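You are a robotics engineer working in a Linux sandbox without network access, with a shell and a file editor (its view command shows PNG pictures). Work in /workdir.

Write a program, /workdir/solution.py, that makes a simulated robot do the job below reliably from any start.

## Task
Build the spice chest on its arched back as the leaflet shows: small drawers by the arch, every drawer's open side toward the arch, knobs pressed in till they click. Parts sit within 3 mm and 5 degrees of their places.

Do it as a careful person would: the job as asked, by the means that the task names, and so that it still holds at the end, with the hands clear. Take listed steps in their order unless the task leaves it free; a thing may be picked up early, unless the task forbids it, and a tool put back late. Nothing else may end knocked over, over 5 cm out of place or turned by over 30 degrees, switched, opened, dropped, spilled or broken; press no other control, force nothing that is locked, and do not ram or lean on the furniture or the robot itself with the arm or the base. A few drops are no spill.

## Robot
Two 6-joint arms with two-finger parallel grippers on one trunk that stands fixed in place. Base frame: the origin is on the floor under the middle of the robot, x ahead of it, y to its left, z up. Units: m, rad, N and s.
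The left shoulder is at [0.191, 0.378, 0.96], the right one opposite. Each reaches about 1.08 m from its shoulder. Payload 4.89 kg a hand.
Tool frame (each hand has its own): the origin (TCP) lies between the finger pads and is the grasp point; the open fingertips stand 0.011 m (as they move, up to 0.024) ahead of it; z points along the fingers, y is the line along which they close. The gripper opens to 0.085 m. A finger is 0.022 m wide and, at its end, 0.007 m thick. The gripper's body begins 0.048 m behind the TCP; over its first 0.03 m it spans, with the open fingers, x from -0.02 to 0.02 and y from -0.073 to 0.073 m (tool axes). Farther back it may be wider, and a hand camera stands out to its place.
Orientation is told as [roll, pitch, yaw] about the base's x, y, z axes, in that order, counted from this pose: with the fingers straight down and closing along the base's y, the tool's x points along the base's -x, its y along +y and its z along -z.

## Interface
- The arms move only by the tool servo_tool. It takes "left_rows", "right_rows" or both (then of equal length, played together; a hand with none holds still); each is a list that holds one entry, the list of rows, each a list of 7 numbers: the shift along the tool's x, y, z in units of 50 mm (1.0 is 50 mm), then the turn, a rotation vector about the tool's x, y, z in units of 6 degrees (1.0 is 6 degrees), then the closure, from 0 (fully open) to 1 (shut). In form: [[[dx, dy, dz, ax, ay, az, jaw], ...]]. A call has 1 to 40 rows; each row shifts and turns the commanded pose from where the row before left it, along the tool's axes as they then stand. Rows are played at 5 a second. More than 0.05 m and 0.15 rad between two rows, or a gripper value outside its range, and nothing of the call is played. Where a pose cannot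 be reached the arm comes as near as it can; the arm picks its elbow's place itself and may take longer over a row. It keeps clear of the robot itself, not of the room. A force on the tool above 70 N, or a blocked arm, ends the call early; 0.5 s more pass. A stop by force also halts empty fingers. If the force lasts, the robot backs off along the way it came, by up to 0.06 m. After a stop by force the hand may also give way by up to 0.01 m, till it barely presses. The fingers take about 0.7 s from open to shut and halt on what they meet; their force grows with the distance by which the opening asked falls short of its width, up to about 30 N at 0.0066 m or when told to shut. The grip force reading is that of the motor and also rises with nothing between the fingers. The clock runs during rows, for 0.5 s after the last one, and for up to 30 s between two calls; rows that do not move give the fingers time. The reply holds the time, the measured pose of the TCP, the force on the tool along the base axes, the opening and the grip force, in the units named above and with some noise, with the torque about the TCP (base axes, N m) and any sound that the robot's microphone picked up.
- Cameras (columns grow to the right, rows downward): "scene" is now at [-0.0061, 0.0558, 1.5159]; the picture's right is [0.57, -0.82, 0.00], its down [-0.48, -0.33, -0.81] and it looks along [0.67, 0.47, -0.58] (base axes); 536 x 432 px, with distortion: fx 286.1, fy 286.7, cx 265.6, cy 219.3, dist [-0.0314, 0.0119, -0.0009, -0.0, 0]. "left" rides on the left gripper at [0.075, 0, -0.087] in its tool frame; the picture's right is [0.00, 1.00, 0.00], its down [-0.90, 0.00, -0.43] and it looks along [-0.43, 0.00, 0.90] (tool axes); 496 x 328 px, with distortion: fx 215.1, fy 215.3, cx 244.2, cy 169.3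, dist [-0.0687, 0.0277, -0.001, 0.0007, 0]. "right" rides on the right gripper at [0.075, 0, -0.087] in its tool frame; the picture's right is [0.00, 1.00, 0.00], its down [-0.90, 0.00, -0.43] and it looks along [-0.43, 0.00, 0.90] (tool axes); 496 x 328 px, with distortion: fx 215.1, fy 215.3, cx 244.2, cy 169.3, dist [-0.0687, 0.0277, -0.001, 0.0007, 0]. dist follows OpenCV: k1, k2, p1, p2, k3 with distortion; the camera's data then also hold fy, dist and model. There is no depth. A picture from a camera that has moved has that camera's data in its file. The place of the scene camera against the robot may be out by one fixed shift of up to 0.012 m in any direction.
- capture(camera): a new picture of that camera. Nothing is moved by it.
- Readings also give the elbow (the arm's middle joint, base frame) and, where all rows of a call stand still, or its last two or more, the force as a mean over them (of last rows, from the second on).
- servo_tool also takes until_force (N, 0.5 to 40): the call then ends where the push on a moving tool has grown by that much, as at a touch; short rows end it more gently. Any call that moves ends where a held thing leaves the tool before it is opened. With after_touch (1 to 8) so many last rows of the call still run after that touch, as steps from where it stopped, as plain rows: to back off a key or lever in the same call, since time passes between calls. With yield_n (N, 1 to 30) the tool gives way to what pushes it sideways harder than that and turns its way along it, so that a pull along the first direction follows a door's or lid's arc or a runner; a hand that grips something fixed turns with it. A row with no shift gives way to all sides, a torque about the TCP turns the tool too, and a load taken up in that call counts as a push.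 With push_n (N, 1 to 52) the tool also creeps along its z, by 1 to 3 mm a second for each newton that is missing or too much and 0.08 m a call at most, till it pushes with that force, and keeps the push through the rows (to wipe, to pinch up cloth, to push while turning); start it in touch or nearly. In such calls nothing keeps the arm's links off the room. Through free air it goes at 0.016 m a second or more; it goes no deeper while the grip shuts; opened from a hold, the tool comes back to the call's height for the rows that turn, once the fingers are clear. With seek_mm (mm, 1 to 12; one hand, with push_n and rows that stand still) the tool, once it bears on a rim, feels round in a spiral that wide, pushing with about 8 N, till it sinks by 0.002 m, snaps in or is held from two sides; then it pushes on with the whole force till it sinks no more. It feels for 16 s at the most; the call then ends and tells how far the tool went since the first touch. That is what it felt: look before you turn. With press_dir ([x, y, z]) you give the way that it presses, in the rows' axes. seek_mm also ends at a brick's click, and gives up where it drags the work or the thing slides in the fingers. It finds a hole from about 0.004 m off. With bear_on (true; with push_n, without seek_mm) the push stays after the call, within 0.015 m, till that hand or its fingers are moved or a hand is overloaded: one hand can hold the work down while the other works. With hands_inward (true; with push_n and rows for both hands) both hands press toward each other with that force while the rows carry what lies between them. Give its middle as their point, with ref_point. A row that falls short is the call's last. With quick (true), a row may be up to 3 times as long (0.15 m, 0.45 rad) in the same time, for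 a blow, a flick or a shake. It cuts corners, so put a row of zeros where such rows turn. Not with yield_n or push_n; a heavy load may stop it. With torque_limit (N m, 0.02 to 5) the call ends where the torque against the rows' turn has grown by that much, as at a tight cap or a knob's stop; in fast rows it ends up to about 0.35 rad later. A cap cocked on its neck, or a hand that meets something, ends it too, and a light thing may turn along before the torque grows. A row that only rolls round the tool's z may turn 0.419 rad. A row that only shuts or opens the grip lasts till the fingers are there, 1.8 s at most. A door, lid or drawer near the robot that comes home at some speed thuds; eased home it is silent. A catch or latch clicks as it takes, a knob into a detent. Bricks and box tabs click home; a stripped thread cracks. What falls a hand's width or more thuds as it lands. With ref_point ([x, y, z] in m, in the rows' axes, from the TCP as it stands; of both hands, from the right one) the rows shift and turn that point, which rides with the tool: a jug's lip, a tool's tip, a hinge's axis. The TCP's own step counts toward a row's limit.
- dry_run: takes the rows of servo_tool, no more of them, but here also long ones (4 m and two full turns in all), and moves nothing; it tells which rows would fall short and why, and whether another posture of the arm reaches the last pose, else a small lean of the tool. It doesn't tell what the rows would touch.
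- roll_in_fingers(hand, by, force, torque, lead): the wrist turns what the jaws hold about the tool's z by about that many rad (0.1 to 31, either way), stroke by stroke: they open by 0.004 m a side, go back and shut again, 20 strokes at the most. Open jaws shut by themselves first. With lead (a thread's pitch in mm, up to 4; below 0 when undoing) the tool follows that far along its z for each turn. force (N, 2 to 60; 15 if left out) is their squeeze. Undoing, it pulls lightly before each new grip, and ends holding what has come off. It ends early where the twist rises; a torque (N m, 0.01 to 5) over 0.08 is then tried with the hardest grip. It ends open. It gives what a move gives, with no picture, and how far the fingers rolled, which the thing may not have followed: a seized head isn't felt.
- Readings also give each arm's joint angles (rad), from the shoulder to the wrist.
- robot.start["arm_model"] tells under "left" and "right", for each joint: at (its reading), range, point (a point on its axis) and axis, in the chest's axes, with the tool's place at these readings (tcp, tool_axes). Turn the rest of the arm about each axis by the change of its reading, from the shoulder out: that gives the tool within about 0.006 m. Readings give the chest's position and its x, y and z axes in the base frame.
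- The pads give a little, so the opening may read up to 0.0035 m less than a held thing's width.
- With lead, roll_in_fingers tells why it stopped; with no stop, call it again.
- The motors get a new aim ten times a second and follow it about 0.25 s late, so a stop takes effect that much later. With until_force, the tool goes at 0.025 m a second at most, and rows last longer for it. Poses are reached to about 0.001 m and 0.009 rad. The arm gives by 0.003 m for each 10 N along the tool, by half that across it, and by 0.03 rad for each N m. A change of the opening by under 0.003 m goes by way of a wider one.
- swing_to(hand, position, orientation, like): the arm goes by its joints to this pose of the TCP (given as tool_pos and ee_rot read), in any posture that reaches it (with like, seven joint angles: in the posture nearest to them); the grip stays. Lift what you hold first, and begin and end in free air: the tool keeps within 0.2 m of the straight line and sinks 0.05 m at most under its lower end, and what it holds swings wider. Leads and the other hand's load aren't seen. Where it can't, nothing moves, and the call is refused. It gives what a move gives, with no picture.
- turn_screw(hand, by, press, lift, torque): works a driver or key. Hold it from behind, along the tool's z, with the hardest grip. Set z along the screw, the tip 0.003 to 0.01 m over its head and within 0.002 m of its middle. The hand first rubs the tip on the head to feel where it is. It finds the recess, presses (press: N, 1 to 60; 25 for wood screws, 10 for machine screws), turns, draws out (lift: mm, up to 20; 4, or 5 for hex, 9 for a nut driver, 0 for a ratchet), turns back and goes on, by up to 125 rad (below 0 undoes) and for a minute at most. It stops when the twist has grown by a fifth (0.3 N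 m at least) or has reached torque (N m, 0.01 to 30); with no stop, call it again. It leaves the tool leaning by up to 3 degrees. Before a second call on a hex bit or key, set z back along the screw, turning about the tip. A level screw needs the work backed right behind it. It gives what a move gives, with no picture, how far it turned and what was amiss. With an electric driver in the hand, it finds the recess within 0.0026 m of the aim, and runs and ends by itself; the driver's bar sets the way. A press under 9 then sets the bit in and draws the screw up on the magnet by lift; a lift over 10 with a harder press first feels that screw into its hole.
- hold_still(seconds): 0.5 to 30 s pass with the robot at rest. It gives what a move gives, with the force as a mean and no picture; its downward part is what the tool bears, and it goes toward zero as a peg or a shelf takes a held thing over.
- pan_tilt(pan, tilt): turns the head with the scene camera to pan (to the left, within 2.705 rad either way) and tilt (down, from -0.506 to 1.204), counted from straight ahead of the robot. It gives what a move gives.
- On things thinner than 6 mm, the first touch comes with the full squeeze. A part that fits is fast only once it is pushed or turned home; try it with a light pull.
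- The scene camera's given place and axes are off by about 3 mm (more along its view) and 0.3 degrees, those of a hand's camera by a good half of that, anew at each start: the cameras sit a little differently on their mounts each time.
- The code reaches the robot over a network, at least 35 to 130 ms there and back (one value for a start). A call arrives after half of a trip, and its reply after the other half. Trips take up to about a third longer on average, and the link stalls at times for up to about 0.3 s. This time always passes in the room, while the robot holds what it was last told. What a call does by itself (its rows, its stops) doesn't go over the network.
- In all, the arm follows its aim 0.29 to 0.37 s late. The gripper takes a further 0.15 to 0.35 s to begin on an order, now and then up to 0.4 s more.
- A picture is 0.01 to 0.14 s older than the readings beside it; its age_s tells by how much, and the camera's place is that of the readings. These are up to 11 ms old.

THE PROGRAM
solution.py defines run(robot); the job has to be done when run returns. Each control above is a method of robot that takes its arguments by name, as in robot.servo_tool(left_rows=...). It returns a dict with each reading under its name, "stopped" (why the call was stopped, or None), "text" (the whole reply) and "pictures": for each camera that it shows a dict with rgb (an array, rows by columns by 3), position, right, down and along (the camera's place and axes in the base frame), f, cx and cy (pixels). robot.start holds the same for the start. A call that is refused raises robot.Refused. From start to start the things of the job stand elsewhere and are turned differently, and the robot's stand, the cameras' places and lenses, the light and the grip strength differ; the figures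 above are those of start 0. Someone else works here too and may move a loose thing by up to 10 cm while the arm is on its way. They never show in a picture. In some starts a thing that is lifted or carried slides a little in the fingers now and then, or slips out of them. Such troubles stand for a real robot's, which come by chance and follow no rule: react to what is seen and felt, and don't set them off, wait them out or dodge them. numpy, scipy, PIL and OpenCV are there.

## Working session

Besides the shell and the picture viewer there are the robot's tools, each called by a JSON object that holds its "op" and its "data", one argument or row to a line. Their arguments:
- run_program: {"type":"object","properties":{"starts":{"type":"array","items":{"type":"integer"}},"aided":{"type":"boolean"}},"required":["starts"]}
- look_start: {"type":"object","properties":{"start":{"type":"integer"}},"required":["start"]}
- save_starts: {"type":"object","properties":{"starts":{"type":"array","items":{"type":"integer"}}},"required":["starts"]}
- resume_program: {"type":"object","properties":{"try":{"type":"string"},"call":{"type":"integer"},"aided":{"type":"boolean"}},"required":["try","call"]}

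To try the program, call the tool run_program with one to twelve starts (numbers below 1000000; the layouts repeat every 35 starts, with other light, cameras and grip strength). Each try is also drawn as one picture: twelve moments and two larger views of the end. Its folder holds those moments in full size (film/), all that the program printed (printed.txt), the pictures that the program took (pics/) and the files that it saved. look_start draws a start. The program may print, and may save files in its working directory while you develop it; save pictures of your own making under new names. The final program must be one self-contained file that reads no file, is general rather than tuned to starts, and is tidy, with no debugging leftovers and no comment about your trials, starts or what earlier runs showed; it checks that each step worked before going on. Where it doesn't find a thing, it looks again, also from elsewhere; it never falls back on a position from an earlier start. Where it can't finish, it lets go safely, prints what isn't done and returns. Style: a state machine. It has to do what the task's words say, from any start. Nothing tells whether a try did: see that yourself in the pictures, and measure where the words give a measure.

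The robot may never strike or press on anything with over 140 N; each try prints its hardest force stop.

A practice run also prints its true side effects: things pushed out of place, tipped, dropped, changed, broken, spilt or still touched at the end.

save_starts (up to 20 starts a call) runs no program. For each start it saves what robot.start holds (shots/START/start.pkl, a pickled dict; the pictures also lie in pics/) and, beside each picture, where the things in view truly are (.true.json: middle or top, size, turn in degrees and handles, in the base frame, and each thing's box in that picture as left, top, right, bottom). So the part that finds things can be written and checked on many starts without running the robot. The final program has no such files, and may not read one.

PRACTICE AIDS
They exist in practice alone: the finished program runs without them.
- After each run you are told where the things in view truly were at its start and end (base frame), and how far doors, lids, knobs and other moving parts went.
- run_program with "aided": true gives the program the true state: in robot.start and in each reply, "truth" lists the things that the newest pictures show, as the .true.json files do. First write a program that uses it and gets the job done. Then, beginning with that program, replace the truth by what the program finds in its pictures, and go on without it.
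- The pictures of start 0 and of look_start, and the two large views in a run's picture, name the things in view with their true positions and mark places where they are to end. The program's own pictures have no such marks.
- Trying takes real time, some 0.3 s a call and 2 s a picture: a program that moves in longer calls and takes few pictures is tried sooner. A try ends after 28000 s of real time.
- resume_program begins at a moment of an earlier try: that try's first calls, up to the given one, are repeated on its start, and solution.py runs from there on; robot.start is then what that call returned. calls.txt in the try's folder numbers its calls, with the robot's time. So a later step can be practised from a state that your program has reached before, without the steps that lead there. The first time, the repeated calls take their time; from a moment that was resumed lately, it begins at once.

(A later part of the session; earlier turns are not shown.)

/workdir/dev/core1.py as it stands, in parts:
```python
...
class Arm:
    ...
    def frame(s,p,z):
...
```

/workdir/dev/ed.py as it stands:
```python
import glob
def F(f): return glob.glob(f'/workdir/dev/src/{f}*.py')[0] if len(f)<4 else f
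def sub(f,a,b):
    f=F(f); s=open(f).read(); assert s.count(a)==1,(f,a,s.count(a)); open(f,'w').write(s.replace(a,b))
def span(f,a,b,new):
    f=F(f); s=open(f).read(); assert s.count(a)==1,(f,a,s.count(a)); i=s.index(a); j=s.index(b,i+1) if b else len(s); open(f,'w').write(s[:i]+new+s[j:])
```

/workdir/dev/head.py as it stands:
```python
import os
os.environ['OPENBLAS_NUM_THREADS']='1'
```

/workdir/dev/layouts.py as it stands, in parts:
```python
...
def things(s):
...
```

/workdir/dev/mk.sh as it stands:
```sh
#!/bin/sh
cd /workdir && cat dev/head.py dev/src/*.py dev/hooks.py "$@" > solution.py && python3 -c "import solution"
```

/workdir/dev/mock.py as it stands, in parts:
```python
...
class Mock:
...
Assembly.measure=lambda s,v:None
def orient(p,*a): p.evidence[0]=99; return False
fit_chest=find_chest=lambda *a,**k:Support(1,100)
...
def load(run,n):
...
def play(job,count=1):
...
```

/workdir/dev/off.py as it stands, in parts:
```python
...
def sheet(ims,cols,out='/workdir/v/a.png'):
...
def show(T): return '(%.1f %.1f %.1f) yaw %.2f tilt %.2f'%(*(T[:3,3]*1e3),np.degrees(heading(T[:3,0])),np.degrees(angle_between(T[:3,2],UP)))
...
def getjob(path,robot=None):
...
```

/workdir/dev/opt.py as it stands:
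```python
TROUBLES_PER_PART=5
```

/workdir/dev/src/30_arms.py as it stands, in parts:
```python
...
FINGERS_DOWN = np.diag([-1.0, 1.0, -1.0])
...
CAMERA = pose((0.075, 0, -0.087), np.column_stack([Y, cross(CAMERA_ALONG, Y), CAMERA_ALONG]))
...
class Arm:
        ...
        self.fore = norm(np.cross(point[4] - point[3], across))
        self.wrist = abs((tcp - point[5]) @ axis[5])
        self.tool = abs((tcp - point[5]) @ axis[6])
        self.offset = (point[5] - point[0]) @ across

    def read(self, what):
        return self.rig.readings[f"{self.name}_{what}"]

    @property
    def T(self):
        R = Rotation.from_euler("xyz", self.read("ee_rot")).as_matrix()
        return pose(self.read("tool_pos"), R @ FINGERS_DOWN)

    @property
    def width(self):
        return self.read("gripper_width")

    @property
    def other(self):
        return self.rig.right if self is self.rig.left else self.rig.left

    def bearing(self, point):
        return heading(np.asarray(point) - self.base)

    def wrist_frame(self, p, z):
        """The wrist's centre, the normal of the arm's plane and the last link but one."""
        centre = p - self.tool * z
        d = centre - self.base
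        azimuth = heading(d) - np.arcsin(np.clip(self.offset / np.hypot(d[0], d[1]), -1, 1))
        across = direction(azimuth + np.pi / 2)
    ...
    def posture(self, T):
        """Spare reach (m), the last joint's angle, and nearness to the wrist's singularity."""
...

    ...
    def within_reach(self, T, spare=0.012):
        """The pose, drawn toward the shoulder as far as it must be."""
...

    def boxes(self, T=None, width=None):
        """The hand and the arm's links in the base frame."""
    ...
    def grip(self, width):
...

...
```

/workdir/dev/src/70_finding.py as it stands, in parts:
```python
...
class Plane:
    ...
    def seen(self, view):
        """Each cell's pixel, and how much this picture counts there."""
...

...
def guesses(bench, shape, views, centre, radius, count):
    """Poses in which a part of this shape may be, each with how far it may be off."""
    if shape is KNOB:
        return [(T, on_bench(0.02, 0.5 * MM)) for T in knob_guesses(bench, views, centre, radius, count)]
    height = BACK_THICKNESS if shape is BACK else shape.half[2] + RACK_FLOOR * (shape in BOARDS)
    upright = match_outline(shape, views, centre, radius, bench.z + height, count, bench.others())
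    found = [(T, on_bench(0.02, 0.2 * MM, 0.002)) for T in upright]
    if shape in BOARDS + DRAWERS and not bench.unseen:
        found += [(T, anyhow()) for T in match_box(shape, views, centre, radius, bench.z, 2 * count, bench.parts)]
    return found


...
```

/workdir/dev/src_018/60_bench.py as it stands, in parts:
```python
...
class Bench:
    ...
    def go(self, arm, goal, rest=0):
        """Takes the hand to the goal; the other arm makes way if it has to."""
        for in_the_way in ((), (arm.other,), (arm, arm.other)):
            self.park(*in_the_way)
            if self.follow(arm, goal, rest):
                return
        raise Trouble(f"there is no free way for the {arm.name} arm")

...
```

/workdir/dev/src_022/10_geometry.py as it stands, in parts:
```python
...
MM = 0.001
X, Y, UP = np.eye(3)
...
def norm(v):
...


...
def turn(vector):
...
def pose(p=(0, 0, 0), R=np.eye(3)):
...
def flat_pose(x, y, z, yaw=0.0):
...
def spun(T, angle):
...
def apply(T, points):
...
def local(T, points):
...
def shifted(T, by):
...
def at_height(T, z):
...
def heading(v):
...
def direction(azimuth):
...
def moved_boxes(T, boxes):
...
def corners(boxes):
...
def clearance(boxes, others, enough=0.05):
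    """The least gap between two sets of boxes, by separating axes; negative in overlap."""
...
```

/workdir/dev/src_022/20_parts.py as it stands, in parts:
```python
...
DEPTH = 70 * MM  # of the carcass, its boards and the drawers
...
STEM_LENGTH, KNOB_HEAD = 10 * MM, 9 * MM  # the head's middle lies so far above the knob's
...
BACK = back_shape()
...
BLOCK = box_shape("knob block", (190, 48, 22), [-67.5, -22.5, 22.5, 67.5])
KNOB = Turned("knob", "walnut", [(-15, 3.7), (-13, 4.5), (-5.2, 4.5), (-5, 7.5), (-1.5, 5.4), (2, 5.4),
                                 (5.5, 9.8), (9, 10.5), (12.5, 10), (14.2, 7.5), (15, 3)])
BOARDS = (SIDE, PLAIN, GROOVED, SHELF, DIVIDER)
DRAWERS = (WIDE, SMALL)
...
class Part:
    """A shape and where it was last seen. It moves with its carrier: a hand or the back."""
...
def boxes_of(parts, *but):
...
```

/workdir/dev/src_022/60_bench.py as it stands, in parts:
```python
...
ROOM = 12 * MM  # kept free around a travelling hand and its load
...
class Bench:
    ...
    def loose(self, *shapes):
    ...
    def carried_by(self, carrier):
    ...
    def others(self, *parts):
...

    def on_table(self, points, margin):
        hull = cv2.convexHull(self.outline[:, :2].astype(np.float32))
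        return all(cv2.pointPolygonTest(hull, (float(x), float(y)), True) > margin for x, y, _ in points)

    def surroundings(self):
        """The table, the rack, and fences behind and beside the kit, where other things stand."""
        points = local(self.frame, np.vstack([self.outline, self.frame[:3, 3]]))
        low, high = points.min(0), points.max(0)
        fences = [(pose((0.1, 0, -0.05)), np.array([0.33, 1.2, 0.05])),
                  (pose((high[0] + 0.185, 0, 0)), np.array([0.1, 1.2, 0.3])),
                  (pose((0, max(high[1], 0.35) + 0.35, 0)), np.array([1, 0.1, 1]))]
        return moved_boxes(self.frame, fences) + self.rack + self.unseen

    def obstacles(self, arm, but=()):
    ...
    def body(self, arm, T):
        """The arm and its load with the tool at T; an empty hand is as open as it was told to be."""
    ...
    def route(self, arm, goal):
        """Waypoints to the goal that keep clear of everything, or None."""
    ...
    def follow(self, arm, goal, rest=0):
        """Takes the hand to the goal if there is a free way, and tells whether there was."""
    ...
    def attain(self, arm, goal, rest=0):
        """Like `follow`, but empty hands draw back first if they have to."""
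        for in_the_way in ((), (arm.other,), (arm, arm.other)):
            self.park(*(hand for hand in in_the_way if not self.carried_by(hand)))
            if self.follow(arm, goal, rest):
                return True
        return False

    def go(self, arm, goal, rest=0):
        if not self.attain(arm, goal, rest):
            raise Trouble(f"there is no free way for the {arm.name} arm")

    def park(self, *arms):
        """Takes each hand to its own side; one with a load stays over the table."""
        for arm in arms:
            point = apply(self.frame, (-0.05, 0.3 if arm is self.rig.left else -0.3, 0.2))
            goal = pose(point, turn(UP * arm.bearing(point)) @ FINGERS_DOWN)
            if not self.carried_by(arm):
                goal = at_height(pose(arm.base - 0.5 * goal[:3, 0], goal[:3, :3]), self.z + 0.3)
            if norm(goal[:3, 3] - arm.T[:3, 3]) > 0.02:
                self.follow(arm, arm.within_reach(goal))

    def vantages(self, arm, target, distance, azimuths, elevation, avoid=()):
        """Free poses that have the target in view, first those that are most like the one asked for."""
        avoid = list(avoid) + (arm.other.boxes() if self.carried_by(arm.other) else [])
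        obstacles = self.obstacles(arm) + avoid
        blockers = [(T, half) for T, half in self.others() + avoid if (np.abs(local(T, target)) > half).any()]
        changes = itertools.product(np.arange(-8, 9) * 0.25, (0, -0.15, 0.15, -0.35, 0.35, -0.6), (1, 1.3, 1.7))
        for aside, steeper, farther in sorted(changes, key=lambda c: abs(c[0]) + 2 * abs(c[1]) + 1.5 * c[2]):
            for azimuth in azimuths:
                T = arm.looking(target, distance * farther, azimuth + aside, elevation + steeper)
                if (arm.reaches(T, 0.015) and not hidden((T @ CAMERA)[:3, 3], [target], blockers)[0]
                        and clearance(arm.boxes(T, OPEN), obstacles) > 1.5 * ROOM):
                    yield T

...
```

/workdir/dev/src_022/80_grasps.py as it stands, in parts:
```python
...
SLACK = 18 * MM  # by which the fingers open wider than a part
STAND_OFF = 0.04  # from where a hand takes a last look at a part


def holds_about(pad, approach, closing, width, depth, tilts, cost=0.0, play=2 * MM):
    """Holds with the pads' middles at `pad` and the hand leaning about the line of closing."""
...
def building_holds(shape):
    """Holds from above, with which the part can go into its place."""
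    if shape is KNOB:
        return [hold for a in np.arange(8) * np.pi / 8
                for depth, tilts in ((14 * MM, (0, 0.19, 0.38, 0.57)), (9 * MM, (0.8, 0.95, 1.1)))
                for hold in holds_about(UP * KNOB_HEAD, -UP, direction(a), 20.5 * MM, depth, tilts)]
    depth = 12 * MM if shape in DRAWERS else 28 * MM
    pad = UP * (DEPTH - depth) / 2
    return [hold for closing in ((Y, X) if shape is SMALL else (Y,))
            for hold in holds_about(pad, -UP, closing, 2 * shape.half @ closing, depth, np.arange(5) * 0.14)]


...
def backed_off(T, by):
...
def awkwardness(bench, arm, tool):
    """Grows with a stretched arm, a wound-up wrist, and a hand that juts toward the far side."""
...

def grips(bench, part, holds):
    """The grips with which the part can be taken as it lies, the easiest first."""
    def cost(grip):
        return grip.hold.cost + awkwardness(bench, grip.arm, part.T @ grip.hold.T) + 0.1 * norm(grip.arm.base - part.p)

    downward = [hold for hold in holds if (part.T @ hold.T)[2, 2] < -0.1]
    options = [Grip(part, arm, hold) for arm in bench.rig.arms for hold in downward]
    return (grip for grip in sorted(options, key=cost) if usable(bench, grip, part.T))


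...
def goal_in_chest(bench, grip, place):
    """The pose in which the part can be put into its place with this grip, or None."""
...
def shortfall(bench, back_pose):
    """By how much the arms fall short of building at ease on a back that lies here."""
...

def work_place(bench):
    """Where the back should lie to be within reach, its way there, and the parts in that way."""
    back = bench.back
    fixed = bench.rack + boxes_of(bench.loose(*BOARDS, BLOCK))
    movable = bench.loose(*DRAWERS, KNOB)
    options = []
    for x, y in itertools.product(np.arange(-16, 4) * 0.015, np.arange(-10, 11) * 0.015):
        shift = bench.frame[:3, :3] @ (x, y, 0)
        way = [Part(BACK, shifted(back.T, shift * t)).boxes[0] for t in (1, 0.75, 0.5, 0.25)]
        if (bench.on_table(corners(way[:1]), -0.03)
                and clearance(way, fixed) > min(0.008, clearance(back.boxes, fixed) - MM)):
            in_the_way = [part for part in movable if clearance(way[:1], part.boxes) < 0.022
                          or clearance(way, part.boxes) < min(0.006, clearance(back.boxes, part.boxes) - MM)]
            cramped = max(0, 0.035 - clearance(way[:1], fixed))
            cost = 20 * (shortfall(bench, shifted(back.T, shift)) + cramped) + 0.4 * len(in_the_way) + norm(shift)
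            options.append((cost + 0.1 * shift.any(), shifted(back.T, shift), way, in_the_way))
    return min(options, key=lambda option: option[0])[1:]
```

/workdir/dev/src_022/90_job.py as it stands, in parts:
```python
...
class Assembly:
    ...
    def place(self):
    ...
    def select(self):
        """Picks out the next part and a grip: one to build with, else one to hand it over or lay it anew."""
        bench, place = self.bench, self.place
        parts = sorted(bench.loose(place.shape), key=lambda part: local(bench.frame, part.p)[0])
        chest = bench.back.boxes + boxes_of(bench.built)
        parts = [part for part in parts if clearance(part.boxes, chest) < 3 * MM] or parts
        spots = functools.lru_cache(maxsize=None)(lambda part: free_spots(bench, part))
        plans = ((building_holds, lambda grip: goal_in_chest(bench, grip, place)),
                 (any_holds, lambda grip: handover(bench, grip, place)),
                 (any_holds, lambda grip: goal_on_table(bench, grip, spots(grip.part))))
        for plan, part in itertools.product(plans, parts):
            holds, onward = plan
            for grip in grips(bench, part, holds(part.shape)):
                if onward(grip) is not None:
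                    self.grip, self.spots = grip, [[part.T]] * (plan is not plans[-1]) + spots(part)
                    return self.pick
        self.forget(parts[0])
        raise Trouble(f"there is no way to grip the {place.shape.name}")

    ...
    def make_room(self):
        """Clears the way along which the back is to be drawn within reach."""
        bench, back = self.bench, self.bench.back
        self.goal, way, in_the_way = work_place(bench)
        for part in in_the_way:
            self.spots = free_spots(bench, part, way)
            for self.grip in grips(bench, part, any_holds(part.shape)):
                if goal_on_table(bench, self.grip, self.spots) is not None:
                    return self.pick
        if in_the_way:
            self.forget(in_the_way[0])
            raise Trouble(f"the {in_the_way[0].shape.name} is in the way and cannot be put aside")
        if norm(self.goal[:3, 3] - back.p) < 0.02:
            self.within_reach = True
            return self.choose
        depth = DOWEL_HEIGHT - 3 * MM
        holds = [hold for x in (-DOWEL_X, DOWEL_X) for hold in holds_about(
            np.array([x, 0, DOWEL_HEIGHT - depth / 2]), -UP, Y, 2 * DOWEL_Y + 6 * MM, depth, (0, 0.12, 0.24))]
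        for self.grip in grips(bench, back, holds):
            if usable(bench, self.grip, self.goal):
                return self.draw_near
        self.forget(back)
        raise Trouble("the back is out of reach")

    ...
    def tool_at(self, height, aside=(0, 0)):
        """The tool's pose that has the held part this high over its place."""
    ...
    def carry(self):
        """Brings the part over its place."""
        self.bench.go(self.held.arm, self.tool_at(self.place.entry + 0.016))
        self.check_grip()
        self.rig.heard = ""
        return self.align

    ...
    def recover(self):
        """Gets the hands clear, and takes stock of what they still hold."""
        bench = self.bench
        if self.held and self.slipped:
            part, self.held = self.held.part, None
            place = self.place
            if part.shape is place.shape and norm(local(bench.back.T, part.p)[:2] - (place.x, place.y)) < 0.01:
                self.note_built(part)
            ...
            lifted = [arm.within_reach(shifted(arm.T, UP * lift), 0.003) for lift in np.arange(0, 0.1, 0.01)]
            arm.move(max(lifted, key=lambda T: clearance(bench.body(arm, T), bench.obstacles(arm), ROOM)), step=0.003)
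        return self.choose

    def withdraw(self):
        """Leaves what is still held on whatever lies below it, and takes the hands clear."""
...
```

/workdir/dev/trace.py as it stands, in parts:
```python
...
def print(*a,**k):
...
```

```bash
cd /workdir && cat > /tmp/e.py <<'EOF'
exec(open('dev/ed.py').read())
span('80','def work_place(bench):',None,'''def work_place(bench):
    """Where the back should lie to be within reach, the room needed for that, and the parts in the way."""
    back = bench.back
    fixed = bench.rack + boxes_of(bench.loose(*BOARDS, BLOCK))
    options = []
    for x, y in itertools.product(np.arange(-16, 4) * 0.015, np.arange(-10, 11) * 0.015):
        shift = bench.frame[:3, :3] @ (x, y, 0)
        goal = shifted(back.T, shift)
        way = [Part(BACK, shifted(back.T, shift * t)).boxes[0] for t in (1, 0.75, 0.5, 0.25)]
        room = moved_boxes(goal, FINGER_ROOM)

        def hinders(boxes):
            return (clearance(way, boxes) < min(0.007, clearance(back.boxes, boxes) - MM)
                    or clearance(room, boxes) < (0.01 if shift.any() else 0.003))

        if not shift.any() or (bench.on_table(corners(way[:1]), -0.03) and not hinders(fixed)):
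            in_the_way = [part for part in bench.loose(*DRAWERS, KNOB)
                          if clearance(way[:1], part.boxes) < (0.02 if shift.any() else 0.012) or hinders(part.boxes)]
            cramped = max(0, 0.035 - clearance(way[:1], fixed)) + hinders(fixed)
            cost = 20 * (shortfall(bench, goal) + cramped) + 0.4 * len(in_the_way) + norm(shift)
            options.append((cost + 0.2 * shift.any(), goal, way + room, in_the_way))
    return min(options, key=lambda option: option[0])[1:]


''')
sub('80','''STAND_OFF = 0.04  # from where a hand takes a last look at a part
''','''STAND_OFF = 0.04  # from where a hand takes a last look at a part
# What the fingers take up beside the outer boards, in the chest's frame.
FINGER_ROOM = [(pose(UP * DEPTH), np.array(half)) for half in ((0.133, 0.04, 0.03), (0.04, 0.095, 0.03))]
''')
sub('90','if norm(self.goal[:3, 3] - back.p) < 0.02:','if norm(self.goal[:3, 3] - back.p) < 0.01:')
span('80','''    if shape is KNOB:
        return [hold for a in''','    depth = 12 * MM if','''    if shape is KNOB:
        holds = [hold for a in np.arange(16) * np.pi / 16
                 for depth, tilts in ((14 * MM, (0, 0.19, 0.38, 0.57)), (9 * MM, (0.8, 0.95, 1.1)))
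                 for hold in holds_about(UP * KNOB_HEAD, -UP, direction(a), 20.5 * MM, depth, tilts)]
        return holds + [hold._replace(T=hold.T @ pose(X * aside * MM), cost=hold.cost + 0.6)
                        for hold in holds if hold.cost < 0.4 for aside in (5.5, -5.5)]
''')
EOF
python3 /tmp/e.py; cat dev/layouts.py; cat > /tmp/t.py <<'EOF'
exec(open('dev/off.py').read())
for s in (7,22,24):
    f=sorted(glob.glob(f'runs/022_start{s}/s*_choose.job'))[-2]; job=getjob(f); t0=time.time()
    try: job.select(); print(s,job.grip.arm.name,job.grip.hold.cost,time.time()-t0)
    except Trouble as t: print(t)
EOF
python3 /tmp/t.py
```

```text
import json,glob,numpy as np,cv2,sys
def things(s):
    out=[]
    for f in sorted(glob.glob(f'/workdir/shots/{s}/pics/*.true.json')):
        d=json.load(open(f))
        for t in (d if isinstance(d,list) else d['things']):
            if not any(t['name']==o['name'] and t['centre']==o['centre'] for o in out): out.append(t)
    return out
if __name__=='__main__':
  ims=[]
  for s in range(1,35):
    W,H,k=330,200,280
    im=np.full((H,W,3),255,np.uint8)
    px=lambda p:(int((0.55-p[1])*k),int((1.22-p[0])*k))
    for y in(.42,-.42): cv2.circle(im,px((0.06,y)),int(.895*k),(200,200,255) if y>0 else (255,200,200))
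    for t in things(s):
        c=np.array(t['centre'][:2]);a=np.radians(t['yaw']);R=np.array([[np.cos(a),-np.sin(a)],[np.sin(a),np.cos(a)]]);h=np.array(t['size'][:2])/2
        P=[px(c+R@(h*q)) for q in((1,1),(1,-1),(-1,-1),(-1,1))]
        n=t['name'];col=(0,0,200) if 'chest' in n or 'board' in n else (0,150,200) if 'spice drawer' in n else ((0,0,0) if t['tilt']<5 else (255,0,255)) if 'knob' in n else (0,160,0)
        cv2.polylines(im,[np.array(P)],True,col)
        if 'back' in n: cv2.line(im,px(c),px(c+R@[0,.09]),col)
    cv2.putText(im,str(s),(3,14),0,.5,(0,0,0));cv2.rectangle(im,(0,0),(W-1,H-1),(0,0,0));ims.append(im)
  while len(ims)%5: ims.append(np.zeros_like(ims[0]))
  cv2.imwrite('/workdir/v/a.png',np.vstack([np.hstack(ims[k:k+5]) for k in range(0,len(ims),5)]))Traceback (most recent call last):
  File "/tmp/t.py", line 4, in <module>
    try: job.select(); print(s,job.grip.arm.name,job.grip.hold.cost,time.time()-t0)
         ~~~~~~~~~~^^
  File "/workdir/dev/src/90_job.py", line 208, in select
    self.forget(parts[0])
                ~~~~~^^^
IndexError: list index out of range
```

```bash
cd /workdir && cat > /tmp/t.py <<'EOF'
exec(open('dev/off.py').read())
for s in (7,22,24):
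    for f in sorted(glob.glob(f'runs/022_start{s}/s*_choose.job'))[::-1]:
        job=getjob(f); t0=time.time()
        if job.bench.loose(KNOB): break
    try: job.select(); print(s,job.grip.arm.name,job.grip.hold.cost,time.time()-t0)
    except Trouble as t: print(t)
EOF
python3 /tmp/t.py; cat > dev/whole.py <<'EOF'
"""whole.py N runs...: mock builds from the first choose of each run; N>0 moves the back at random N times"""
exec(open('/workdir/dev/mock.py').read())
def one(a):
    run,k=a; f=sorted(glob.glob(run+'/s*_choose.job'))[0]; m=Mock(pickle.load(open(run+'/first.pkl','rb'))); job=getjob(f,m); m.job=job; m.r.update(job.rig.readings); vars(job).setdefault('seated',set())
    b=job.bench; rng=np.random.default_rng(k); T0=b.back.T; t0=time.time()
    for _ in range(200*(k>0)):
        b.back.T=spun(shifted(T0,direction(rng.uniform(0,7))*rng.uniform(.03,.1)),rng.uniform(-.3,.3))
        if clearance(b.back.boxes,b.others(b.back)+b.rack)>.005 and b.on_table(corners(b.back.boxes),-.04): break
        b.back.T=T0
    T0=b.back.T; n=11+len(b.loose(KNOB)); seq=play(job,n)
    return f"{run[5:]} {k} {'ok' if len(job.done)==n else 'FAIL %d'%len(job.done)} {((b.back.p-T0[:3,3])[:2]*1e3).round()} {seq} {time.time()-t0:.0f}s"
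if __name__=='__main__':
    import multiprocessing as mp
    N=int(sys.argv[1])
    for r in mp.Pool(2).imap(one,[(r,k) for r in sys.argv[2:] if glob.glob(r+'/s*_choose.job') for k in (range(1,N+1) or [0])]): print(r,flush=True)
EOF
timeout 500 python3 dev/whole.py 0 runs/022* runs/021_start{11,14,16} 2>&1 | cut -c1-200
```

```text
7 right 0.6 0.24554753303527832
22 right 0.0 0.1527724266052246
24 right 0.0 0.15016484260559082
022_start0 0 FAIL 0 [0. 0.] ['!align:it is not clear which way round the side is'] 0s
022_start18 0 FAIL 0 [-45.  -0.] ['draw_near', '!align:it is not clear which way round the side is'] 1s
022_start20 0 FAIL 0 [-120.   15.] ['set_down', 'draw_near', '!align:it is not clear which way round the side is'] 1s
022_start21 0 FAIL 0 [0. 0.] ['!align:it is not clear which way round the side is'] 0s
022_start22 0 FAIL 0 [-60.   0.] ['draw_near', '!align:it is not clear which way round the side is'] 1s
022_start23 0 FAIL 0 [-75.   0.] ['draw_near', '!align:it is not clear which way round the side is'] 1s
022_start24 0 FAIL 0 [-45. -15.] ['draw_near', '!align:it is not clear which way round the side is'] 1s
022_start26 0 FAIL 0 [-30. -15.] ['draw_near', '!align:it is not clear which way round the side is'] 1s
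022_start6 0 FAIL 0 [0. 0.] ['!align:it is not clear which way round the side is'] 1s
022_start7 0 FAIL 0 [-90.   0.] ['draw_near', '!align:it is not clear which way round the side is'] 1s
022_start8 0 FAIL 0 [-45.  15.] ['draw_near', '!align:it is not clear which way round the side is'] 1s
022_start9 0 FAIL 0 [-90.  -0.] ['set_down', 'draw_near', '!align:it is not clear which way round the side is'] 2s
021_start11 0 FAIL 0 [-75. -15.] ['draw_near', '!align:it is not clear which way round the side is'] 1s
021_start14 0 FAIL 0 [-30. -15.] ['draw_near', '!align:it is not clear which way round the side is'] 2s
021_start16 0 FAIL 0 [-15.  -0.] ['set_down', 'draw_near', '!align:it is not clear which way round the side is'] 1s
```

```bash
cd /workdir && sed -i 's/p.evidence\[0\]=99;/p.evidence[0]=9999;/' dev/mock.py && timeout 280 python3 dev/whole.py 0 runs/022* runs/021_start{11,14,16} 2>&1 | cut -c1-200;  timeout 290 python3 dev/whole.py 4 runs/022* 2>&1 | cut -c1-200 > /tmp/w.txt; grep -c " ok " /tmp/w.txt; grep -v " ok " /tmp/w.txt
```

```text
022_start0 0 ok [0. 0.] ['set_down', 'set_down'] 10s
022_start18 0 ok [-45.  -0.] ['draw_near'] 8s
022_start20 0 ok [-120.   15.] ['set_down', 'draw_near'] 8s
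022_start21 0 ok [0. 0.] [] 7s
022_start22 0 ok [-60.   0.] ['draw_near'] 7s
022_start23 0 ok [-75.   0.] ['draw_near', 'set_down'] 9s
022_start24 0 FAIL 14 [-45. -15.] ['draw_near', '!select:there is no way to grip the knob'] 12s
022_start26 0 ok [-30. -15.] ['draw_near'] 7s
022_start6 0 ok [0. 0.] [] 7s
022_start7 0 ok [-90.   0.] ['draw_near', 'set_down'] 9s
022_start8 0 ok [-45.  15.] ['draw_near', 'set_down'] 9s
022_start9 0 ok [-90.  -0.] ['set_down', 'draw_near'] 9s
021_start11 0 ok [-75. -15.] ['draw_near'] 9s
021_start14 0 ok [-30. -15.] ['draw_near', 'set_down'] 10s
021_start16 0 FAIL 10 [-15.  -0.] ['set_down', 'draw_near'] 5s
34
022_start20 1 FAIL 0 [0. 0.] ['!make_room:the wide drawer is in the way and cannot be put aside'] 1s
022_start20 2 FAIL 0 [0. 0.] ['set_down', '!make_room:the wide drawer is in the way and cannot be put aside'] 2s
022_start20 4 FAIL 0 [0. 0.] ['!make_room:the wide drawer is in the way and cannot be put aside'] 1s
022_start21 1 FAIL 10 [0. 0.] ['!pick:there is no free way for the left arm'] 4s
022_start21 2 FAIL 10 [0. 0.] ['!pick:there is no free way for the left arm'] 4s
022_start21 3 FAIL 10 [0. 0.] ['!pick:there is no free way for the left arm'] 4s
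022_start21 4 FAIL 10 [0. 0.] ['!pick:there is no free way for the left arm'] 4s
022_start23 4 FAIL 2 [-120.   30.] ['draw_near', '!align:the other hand finds no view of the place'] 4s
022_start24 1 FAIL 14 [15. 30.] ['draw_near', '!select:there is no way to grip the knob'] 9s
022_start24 2 FAIL 14 [0. 0.] ['!select:there is no way to grip the knob'] 10s
022_start24 3 FAIL 14 [-30.  15.] ['draw_near', '!select:there is no way to grip the knob'] 10s
022_start24 4 FAIL 14 [-75.  15.] ['draw_near', '!select:there is no way to grip the knob'] 9s
022_start6 3 FAIL 1 [0. 0.] ['set_down', 'set_down', 'set_down', 'set_down', 'set_down', 'set_down', 'set_down', 'set_down', 'set_down', 'set_down', 'set_down'] 88s
022_start6 4 FAIL 1 [0. 0.] ['set_down', 'set_down', 'set_down', 'set_down', 'set_down', 'set_down', 'set_down', 'set_down', 'set_down', 'set_down', 'set_down'] 87s
```

```bash
cd /workdir && python3 - <<'EOF'
exec(open('dev/layouts.py').read().split("if __name__")[0])
import collections
names=collections.Counter()
for s in (0,1,6,20,21,23,30):
    for t in things(s):
        if not any(k in t['name'] for k in('chest','board','spice drawer','drawer knob')): print(s,t['name'],t['centre'],t['size'],t['yaw'])
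EOF
```

```text
(no output)
```

View /workdir/runs/022_start21/film.png

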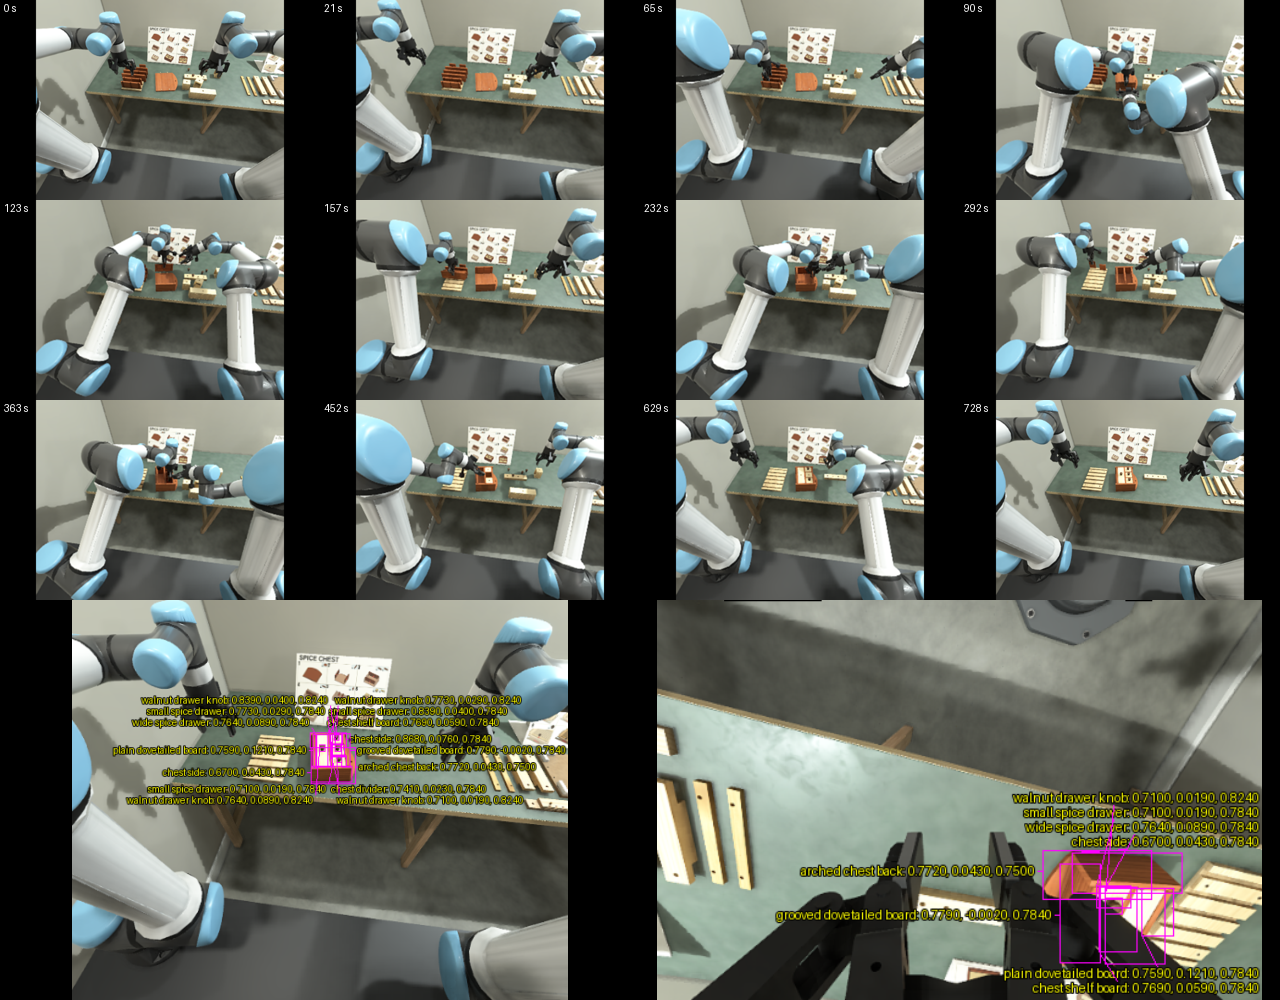

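```bash
cd /workdir && cat > /tmp/e.py <<'EOF'
exec(open('dev/ed.py').read())
span('60','    def on_table(self','        fences = [','''    @property
    def extent(self):
        """The least and the greatest x and y, in the bench's frame, at which things were seen."""
        points = local(self.frame, np.vstack([self.outline, self.frame[:3, 3]]))[:, :2]
        return points.min(0), points.max(0)

    def on_table(self, points, margin):
        (low, high), points = self.extent, local(self.frame, points)[:, :2]
        return (points > low + margin).all() and (points < high - margin).all()

    def surroundings(self):
        """The table, the rack, and fences behind and beside the kit, where other things stand."""
        high = self.extent[1]
''')
EOF
python3 /tmp/e.py; cat > /tmp/t.py <<'EOF'
import sys; sys.argv=['x']
exec(open('dev/whole.py').read().split("if __name__")[0].replace("    return f\"{run","    globals()['job']=job\n    return f\"{run"))
print(one(('runs/022_start21',1)))
b=job.bench; part,arm,hold=job.grip; print(part.shape.name,show(part.T),hold.cost,show(b.back.T))
for g in grips(b,part,building_holds(part.shape)): print(g.arm.name,g.hold.cost,goal_in_chest(b,g,job.place) is not None)
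goal=arm.within_reach(backed_off(part.T @ hold.T, hold.depth + STAND_OFF)); print(clearance(b.body(arm,goal),arm.other.boxes()),arm.posture(goal), arm.other.T[:3,3])
EOF
python3 /tmp/t.py
```

```text
022_start21 1 FAIL 10 [0. 0.] ['!pick:there is no free way for the left arm'] 5s
wide drawer (642.5 -233.7 774.6) yaw -89.95 tilt 0.06 0.0 (817.0 77.6 748.9) yaw -172.91 tilt 0.03
right 0.0 False
right 0.0 False
left 0.0 True
left 0.0 True
right 0.14 False
right 0.14 True
right 0.14 True
right 0.14 False
left 0.14 True
left 0.14 True
left 0.14 True
left 0.14 True
right 0.28 False
right 0.28 True
right 0.28 True
right 0.28 False
left 0.28 True
left 0.28 True
right 0.42000000000000004 False
right 0.42000000000000004 True
right 0.42000000000000004 True
right 0.42000000000000004 False
left 0.42000000000000004 False
left 0.42000000000000004 False
right 0.56 False
right 0.56 True
right 0.56 True
right 0.56 False
left 0.56 False
left 0.56 False
0.008164447179364362 (np.float64(0.03630488908837959), np.float64(-0.8807546947499868), np.float64(0.0006943402214257748)) [ 0.54 -0.29  1.04]
```

```bash
cd /workdir && cat > /tmp/e.py <<'EOF'
exec(open('dev/ed.py').read())
span('60','    def park(self','    def vantages(','''    def park(self, *arms):
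        """Draws each empty hand back to its own side."""
        for arm in arms:
            bearing = arm.bearing(apply(self.frame, (-0.05, 0.3 if arm is self.rig.left else -0.45, 0)))
            goal = at_height(flat_pose(*arm.base, bearing) @ pose(0.45 * X, FINGERS_DOWN), self.z + 0.3)
            if norm(goal[:3, 3] - arm.T[:3, 3]) > 0.02 and not self.carried_by(arm):
                self.follow(arm, goal)

''')
sub('60','''            self.park(*(hand for hand in in_the_way if not self.carried_by(hand)))''','''            self.park(*in_the_way)''')
EOF
grep -n "park(" dev/src/*.py
```

```text
dev/src/60_bench.py:116:            self.park(*(hand for hand in in_the_way if not self.carried_by(hand)))
dev/src/60_bench.py:125:    def park(self, *arms):
dev/src/60_bench.py:160:            self.park(arm.other)
dev/src/90_job.py:118:            bench.park(arm)
dev/src/90_job.py:348:        self.bench.park(giver)
dev/src/90_job.py:555:        self.bench.park(*self.rig.arms, *self.rig.arms)
```

```bash
cd /workdir && cat > /tmp/e.py <<'EOF'
exec(open('dev/ed.py').read())
span('60','    def park(self','    def vantages(','''    def park(self, *arms):
        """Takes each hand to its own side; one with a load stays over the table."""
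        for arm in arms:
            point = apply(self.frame, (-0.05, 0.3 if arm is self.rig.left else -0.42, 0.2))
            goal = pose(point, turn(UP * arm.bearing(point)) @ FINGERS_DOWN)
            if not self.carried_by(arm):
                goal = at_height(pose(arm.base - 0.45 * goal[:3, 0], goal[:3, :3]), self.z + 0.3)
            if norm(goal[:3, 3] - arm.T[:3, 3]) > 0.02:
                self.follow(arm, arm.within_reach(goal))

''')
span('80','def grips(bench','    downward = ','''def grips(bench, part, holds, attempt=0):
    """The grips with which the part can be taken as it lies, the easiest first; later attempts vary the order."""
    def cost(grip):
        effort = grip.hold.cost + awkwardness(bench, grip.arm, part.T @ grip.hold.T)
        return effort + 0.6 * norm(grip.arm.base - part.p) + 0.1 * max(0, attempt - 1) * chance.random()

    chance = np.random.default_rng(attempt)
''')
sub('90','grips(bench, part, holds(part.shape)):','grips(bench, part, holds(part.shape), self.troubles[place]):')
EOF
python3 /tmp/e.py; cat > /tmp/t.py <<'EOF'
import sys; sys.argv=['x']
exec(open('dev/whole.py').read().split("if __name")[0].replace("    return f\"{run","    globals()['job']=job\n    return f\"{run").replace("seq=play(job,n)","seq=play(job,NN)"))
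def top(b,extra=()):
    W,H,k=600,330,500; im=np.full((H,W,3),255,np.uint8); px=lambda P:np.stack([(0.55-P[:,1])*k,(1.15-P[:,0])*k],1).astype(np.int32)
    for bs,c in ((b.others()+b.rack,(0,0,0)),(extra,(0,0,255))):
        for x in bs: cv2.polylines(im,[cv2.convexHull(px(corners([x])))],True,c)
    return im
ims=[]
for a,NN in((('runs/022_start6',3),0),(('runs/022_start6',4),0),(('runs/022_start23',4),3),(('runs/022_start20',1),1)):
    print(one(a)); b=job.bench; ims.append(top(b,work_place(b)[1] if not NN else job.rig.left.boxes()))
sheet(ims,2)
EOF
python3 /tmp/t.py
```

```text
022_start6 3 FAIL 0 [0. 0.] [] 0s
022_start6 4 FAIL 0 [0. 0.] [] 0s
022_start23 4 FAIL 2 [-120.   30.] ['draw_near', '!align:the other hand finds no view of the place'] 4s
022_start20 1 FAIL 1 [-90.  -0.] ['set_down', 'draw_near'] 1s
```

View /workdir/v/a.png

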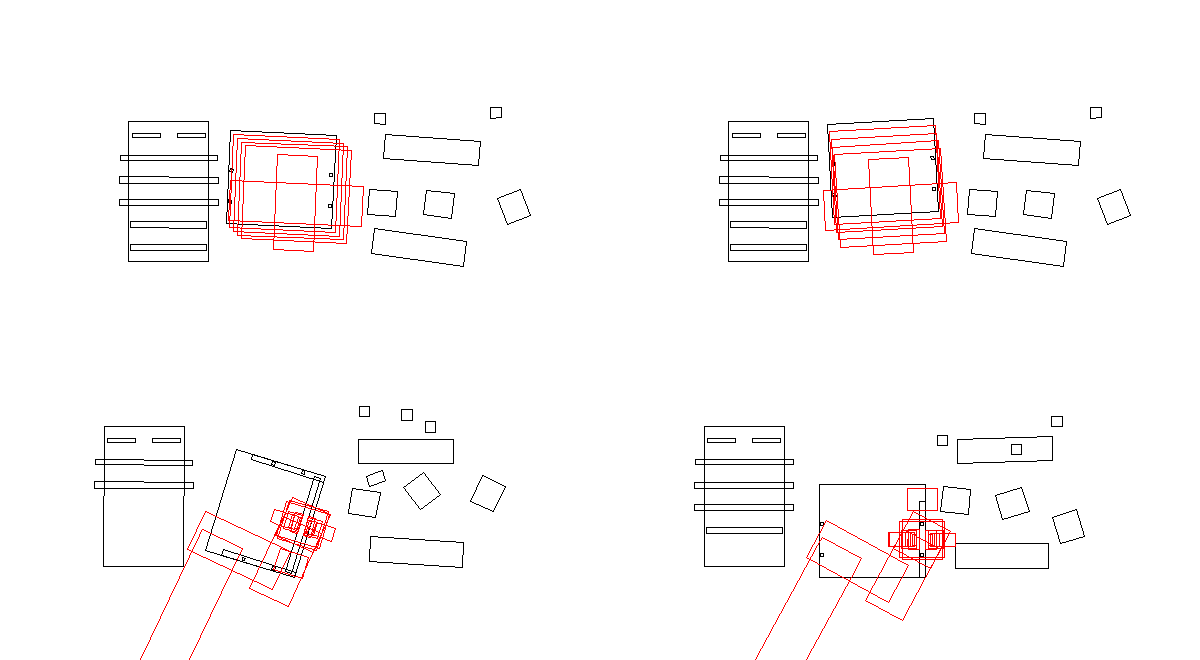

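```bash
cd /workdir && sed -i "s/vars(job).setdefault('seated',set())/vars(job).setdefault('seated',set()); job.within_reach=False; job.bench.parts=[p for p in job.bench.parts if p.shape is not KNOB or local(job.bench.frame,p.p)[1]<0]/" dev/whole.py && cat > /tmp/t.py <<'EOF'
import sys; sys.argv=['x']
exec(open('dev/whole.py').read().split("if __name")[0].replace("    return f\"{run","    globals()['job']=job\n    return f\"{run").replace("seq=play(job,n)","seq=play(job,NN)"))
NN=3
ol=Bench.look
def look(s,arm,*a,**k):
    vs=list(s.vantages(arm,*a,**k)); print(arm.name,len(vs),np.round(k.get('azimuths'),2),[(round(heading((T@CAMERA)[:3,2]),2),round(-(T@CAMERA)[2,2],2),s.route(arm,T) is not None) for T in vs[:16:5]],arm.T[:3,3])
    return ol(s,arm,*a,**k)
Bench.look=look
print(one(('runs/022_start23',4)))
b=job.bench; a=job.rig.right; print(clearance(a.boxes(),a.other.boxes()),clearance(a.boxes(),b.obstacles(a)),a.posture(a.T))
EOF
python3 /tmp/t.py
```

```text
left 114 [2.84 2.84 5.98 5.98] [(-0.55, np.float64(0.34), True), (-0.8, np.float64(0.34), True), (-0.05, np.float64(0.2), True), (-1.05, np.float64(0.34), True)] [0.5  0.34 1.04]
left 87 [ 0.75 -1.85] [(-1.6, np.float64(0.34), True), (-1.35, np.float64(0.2), True), (-1.35, np.float64(0.34), True), (-0.6, np.float64(0.34), True)] [0.77 0.03 0.91]
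right 236 [-0.3  -0.3   2.84  2.84] [(-0.3, np.float64(0.2), True), (-0.05, np.float64(0.2), True), (2.34, np.float64(0.48), True), (-0.05, np.float64(0.34), True)] [ 0.87 -0.03  0.87]
right 109 [ 1.  -1.6] [(1.0, np.float64(0.34), True), (1.0, np.float64(0.48), True), (1.25, np.float64(0.2), True), (0.5, np.float64(0.2), True)] [0.55 0.07 0.89]
right 92 [-1.87 -1.87  1.27  1.27] [(1.77, np.float64(0.2), False), (0.52, np.float64(0.34), False), (0.77, np.float64(0.2), False), (2.02, np.float64(-0.0), False)] [0.55 0.07 0.89]
022_start23 4 FAIL 2 [-120.   30.] ['draw_near', '!align:the other hand finds no view of the place'] 7s
0.018551150239870737 0.05 (np.float64(0.2875306722762667), np.float64(-0.9224906178098204), np.float64(0.7289763792131568))
```

```bash
cd /workdir && cat > /tmp/e.py <<'EOF'
exec(open('dev/ed.py').read())
span('60','    def park(self','    def vantages(','''    def park(self, arm):
        """Takes the hand to its own side, if it can; one with a load stays over the table."""
        point = apply(self.frame, (-0.05, 0.3 if arm is self.rig.left else -0.42, 0.2))
        goal = pose(point, turn(UP * arm.bearing(point)) @ FINGERS_DOWN)
        if not self.carried_by(arm):
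            goal = at_height(pose(arm.base - 0.45 * goal[:3, 0], goal[:3, :3]), self.z + 0.3)
        return norm(goal[:3, 3] - arm.T[:3, 3]) < 0.02 or self.follow(arm, arm.within_reach(goal))

''')
span('60','        for in_the_way in ((), ','    def go(','''        if self.follow(arm, goal, rest):
            return True
        for hand in (arm.other, arm, arm.other):
            if not self.carried_by(hand) and self.park(hand) and self.follow(arm, goal, rest):
                return True
        return False

''')
sub('90','''        self.bench.park(*self.rig.arms, *self.rig.arms)
''','''        for arm in 2 * self.rig.arms:
            self.bench.park(arm)
''')
sub('90','''bench.obstacles(arm), ROOM)), step=0.003)
''','''bench.obstacles(arm), ROOM)), step=0.003)
            if not bench.park(arm.other) and bench.park(arm):
                bench.park(arm.other)
''')
sub('90','''        """Brings the part over its place."""
        self.bench.go(self.held.arm, self.tool_at(self.place.entry + 0.016))
''','''        """Brings the part over its place, without penning the other hand in."""
        arm, goal = self.held.arm, self.tool_at(self.place.entry + 0.016)
        if clearance(arm.boxes(goal), arm.other.boxes()) < 3 * ROOM:
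            self.bench.park(arm.other)
        self.bench.go(arm, goal)
''')
EOF
python3 /tmp/e.py; timeout 570 python3 dev/whole.py 8 runs/022* runs/021_start{11,14} 2>&1 | cut -c1-200 > /tmp/w.txt; grep -c " ok " /tmp/w.txt; grep -v " ok " /tmp/w.txt
```

```text
112
```

```bash
cd /workdir && sh dev/mk.sh dev/trace.py dev/opt.py && cp -r dev/src dev/src_023
```

```text
(no output)
```

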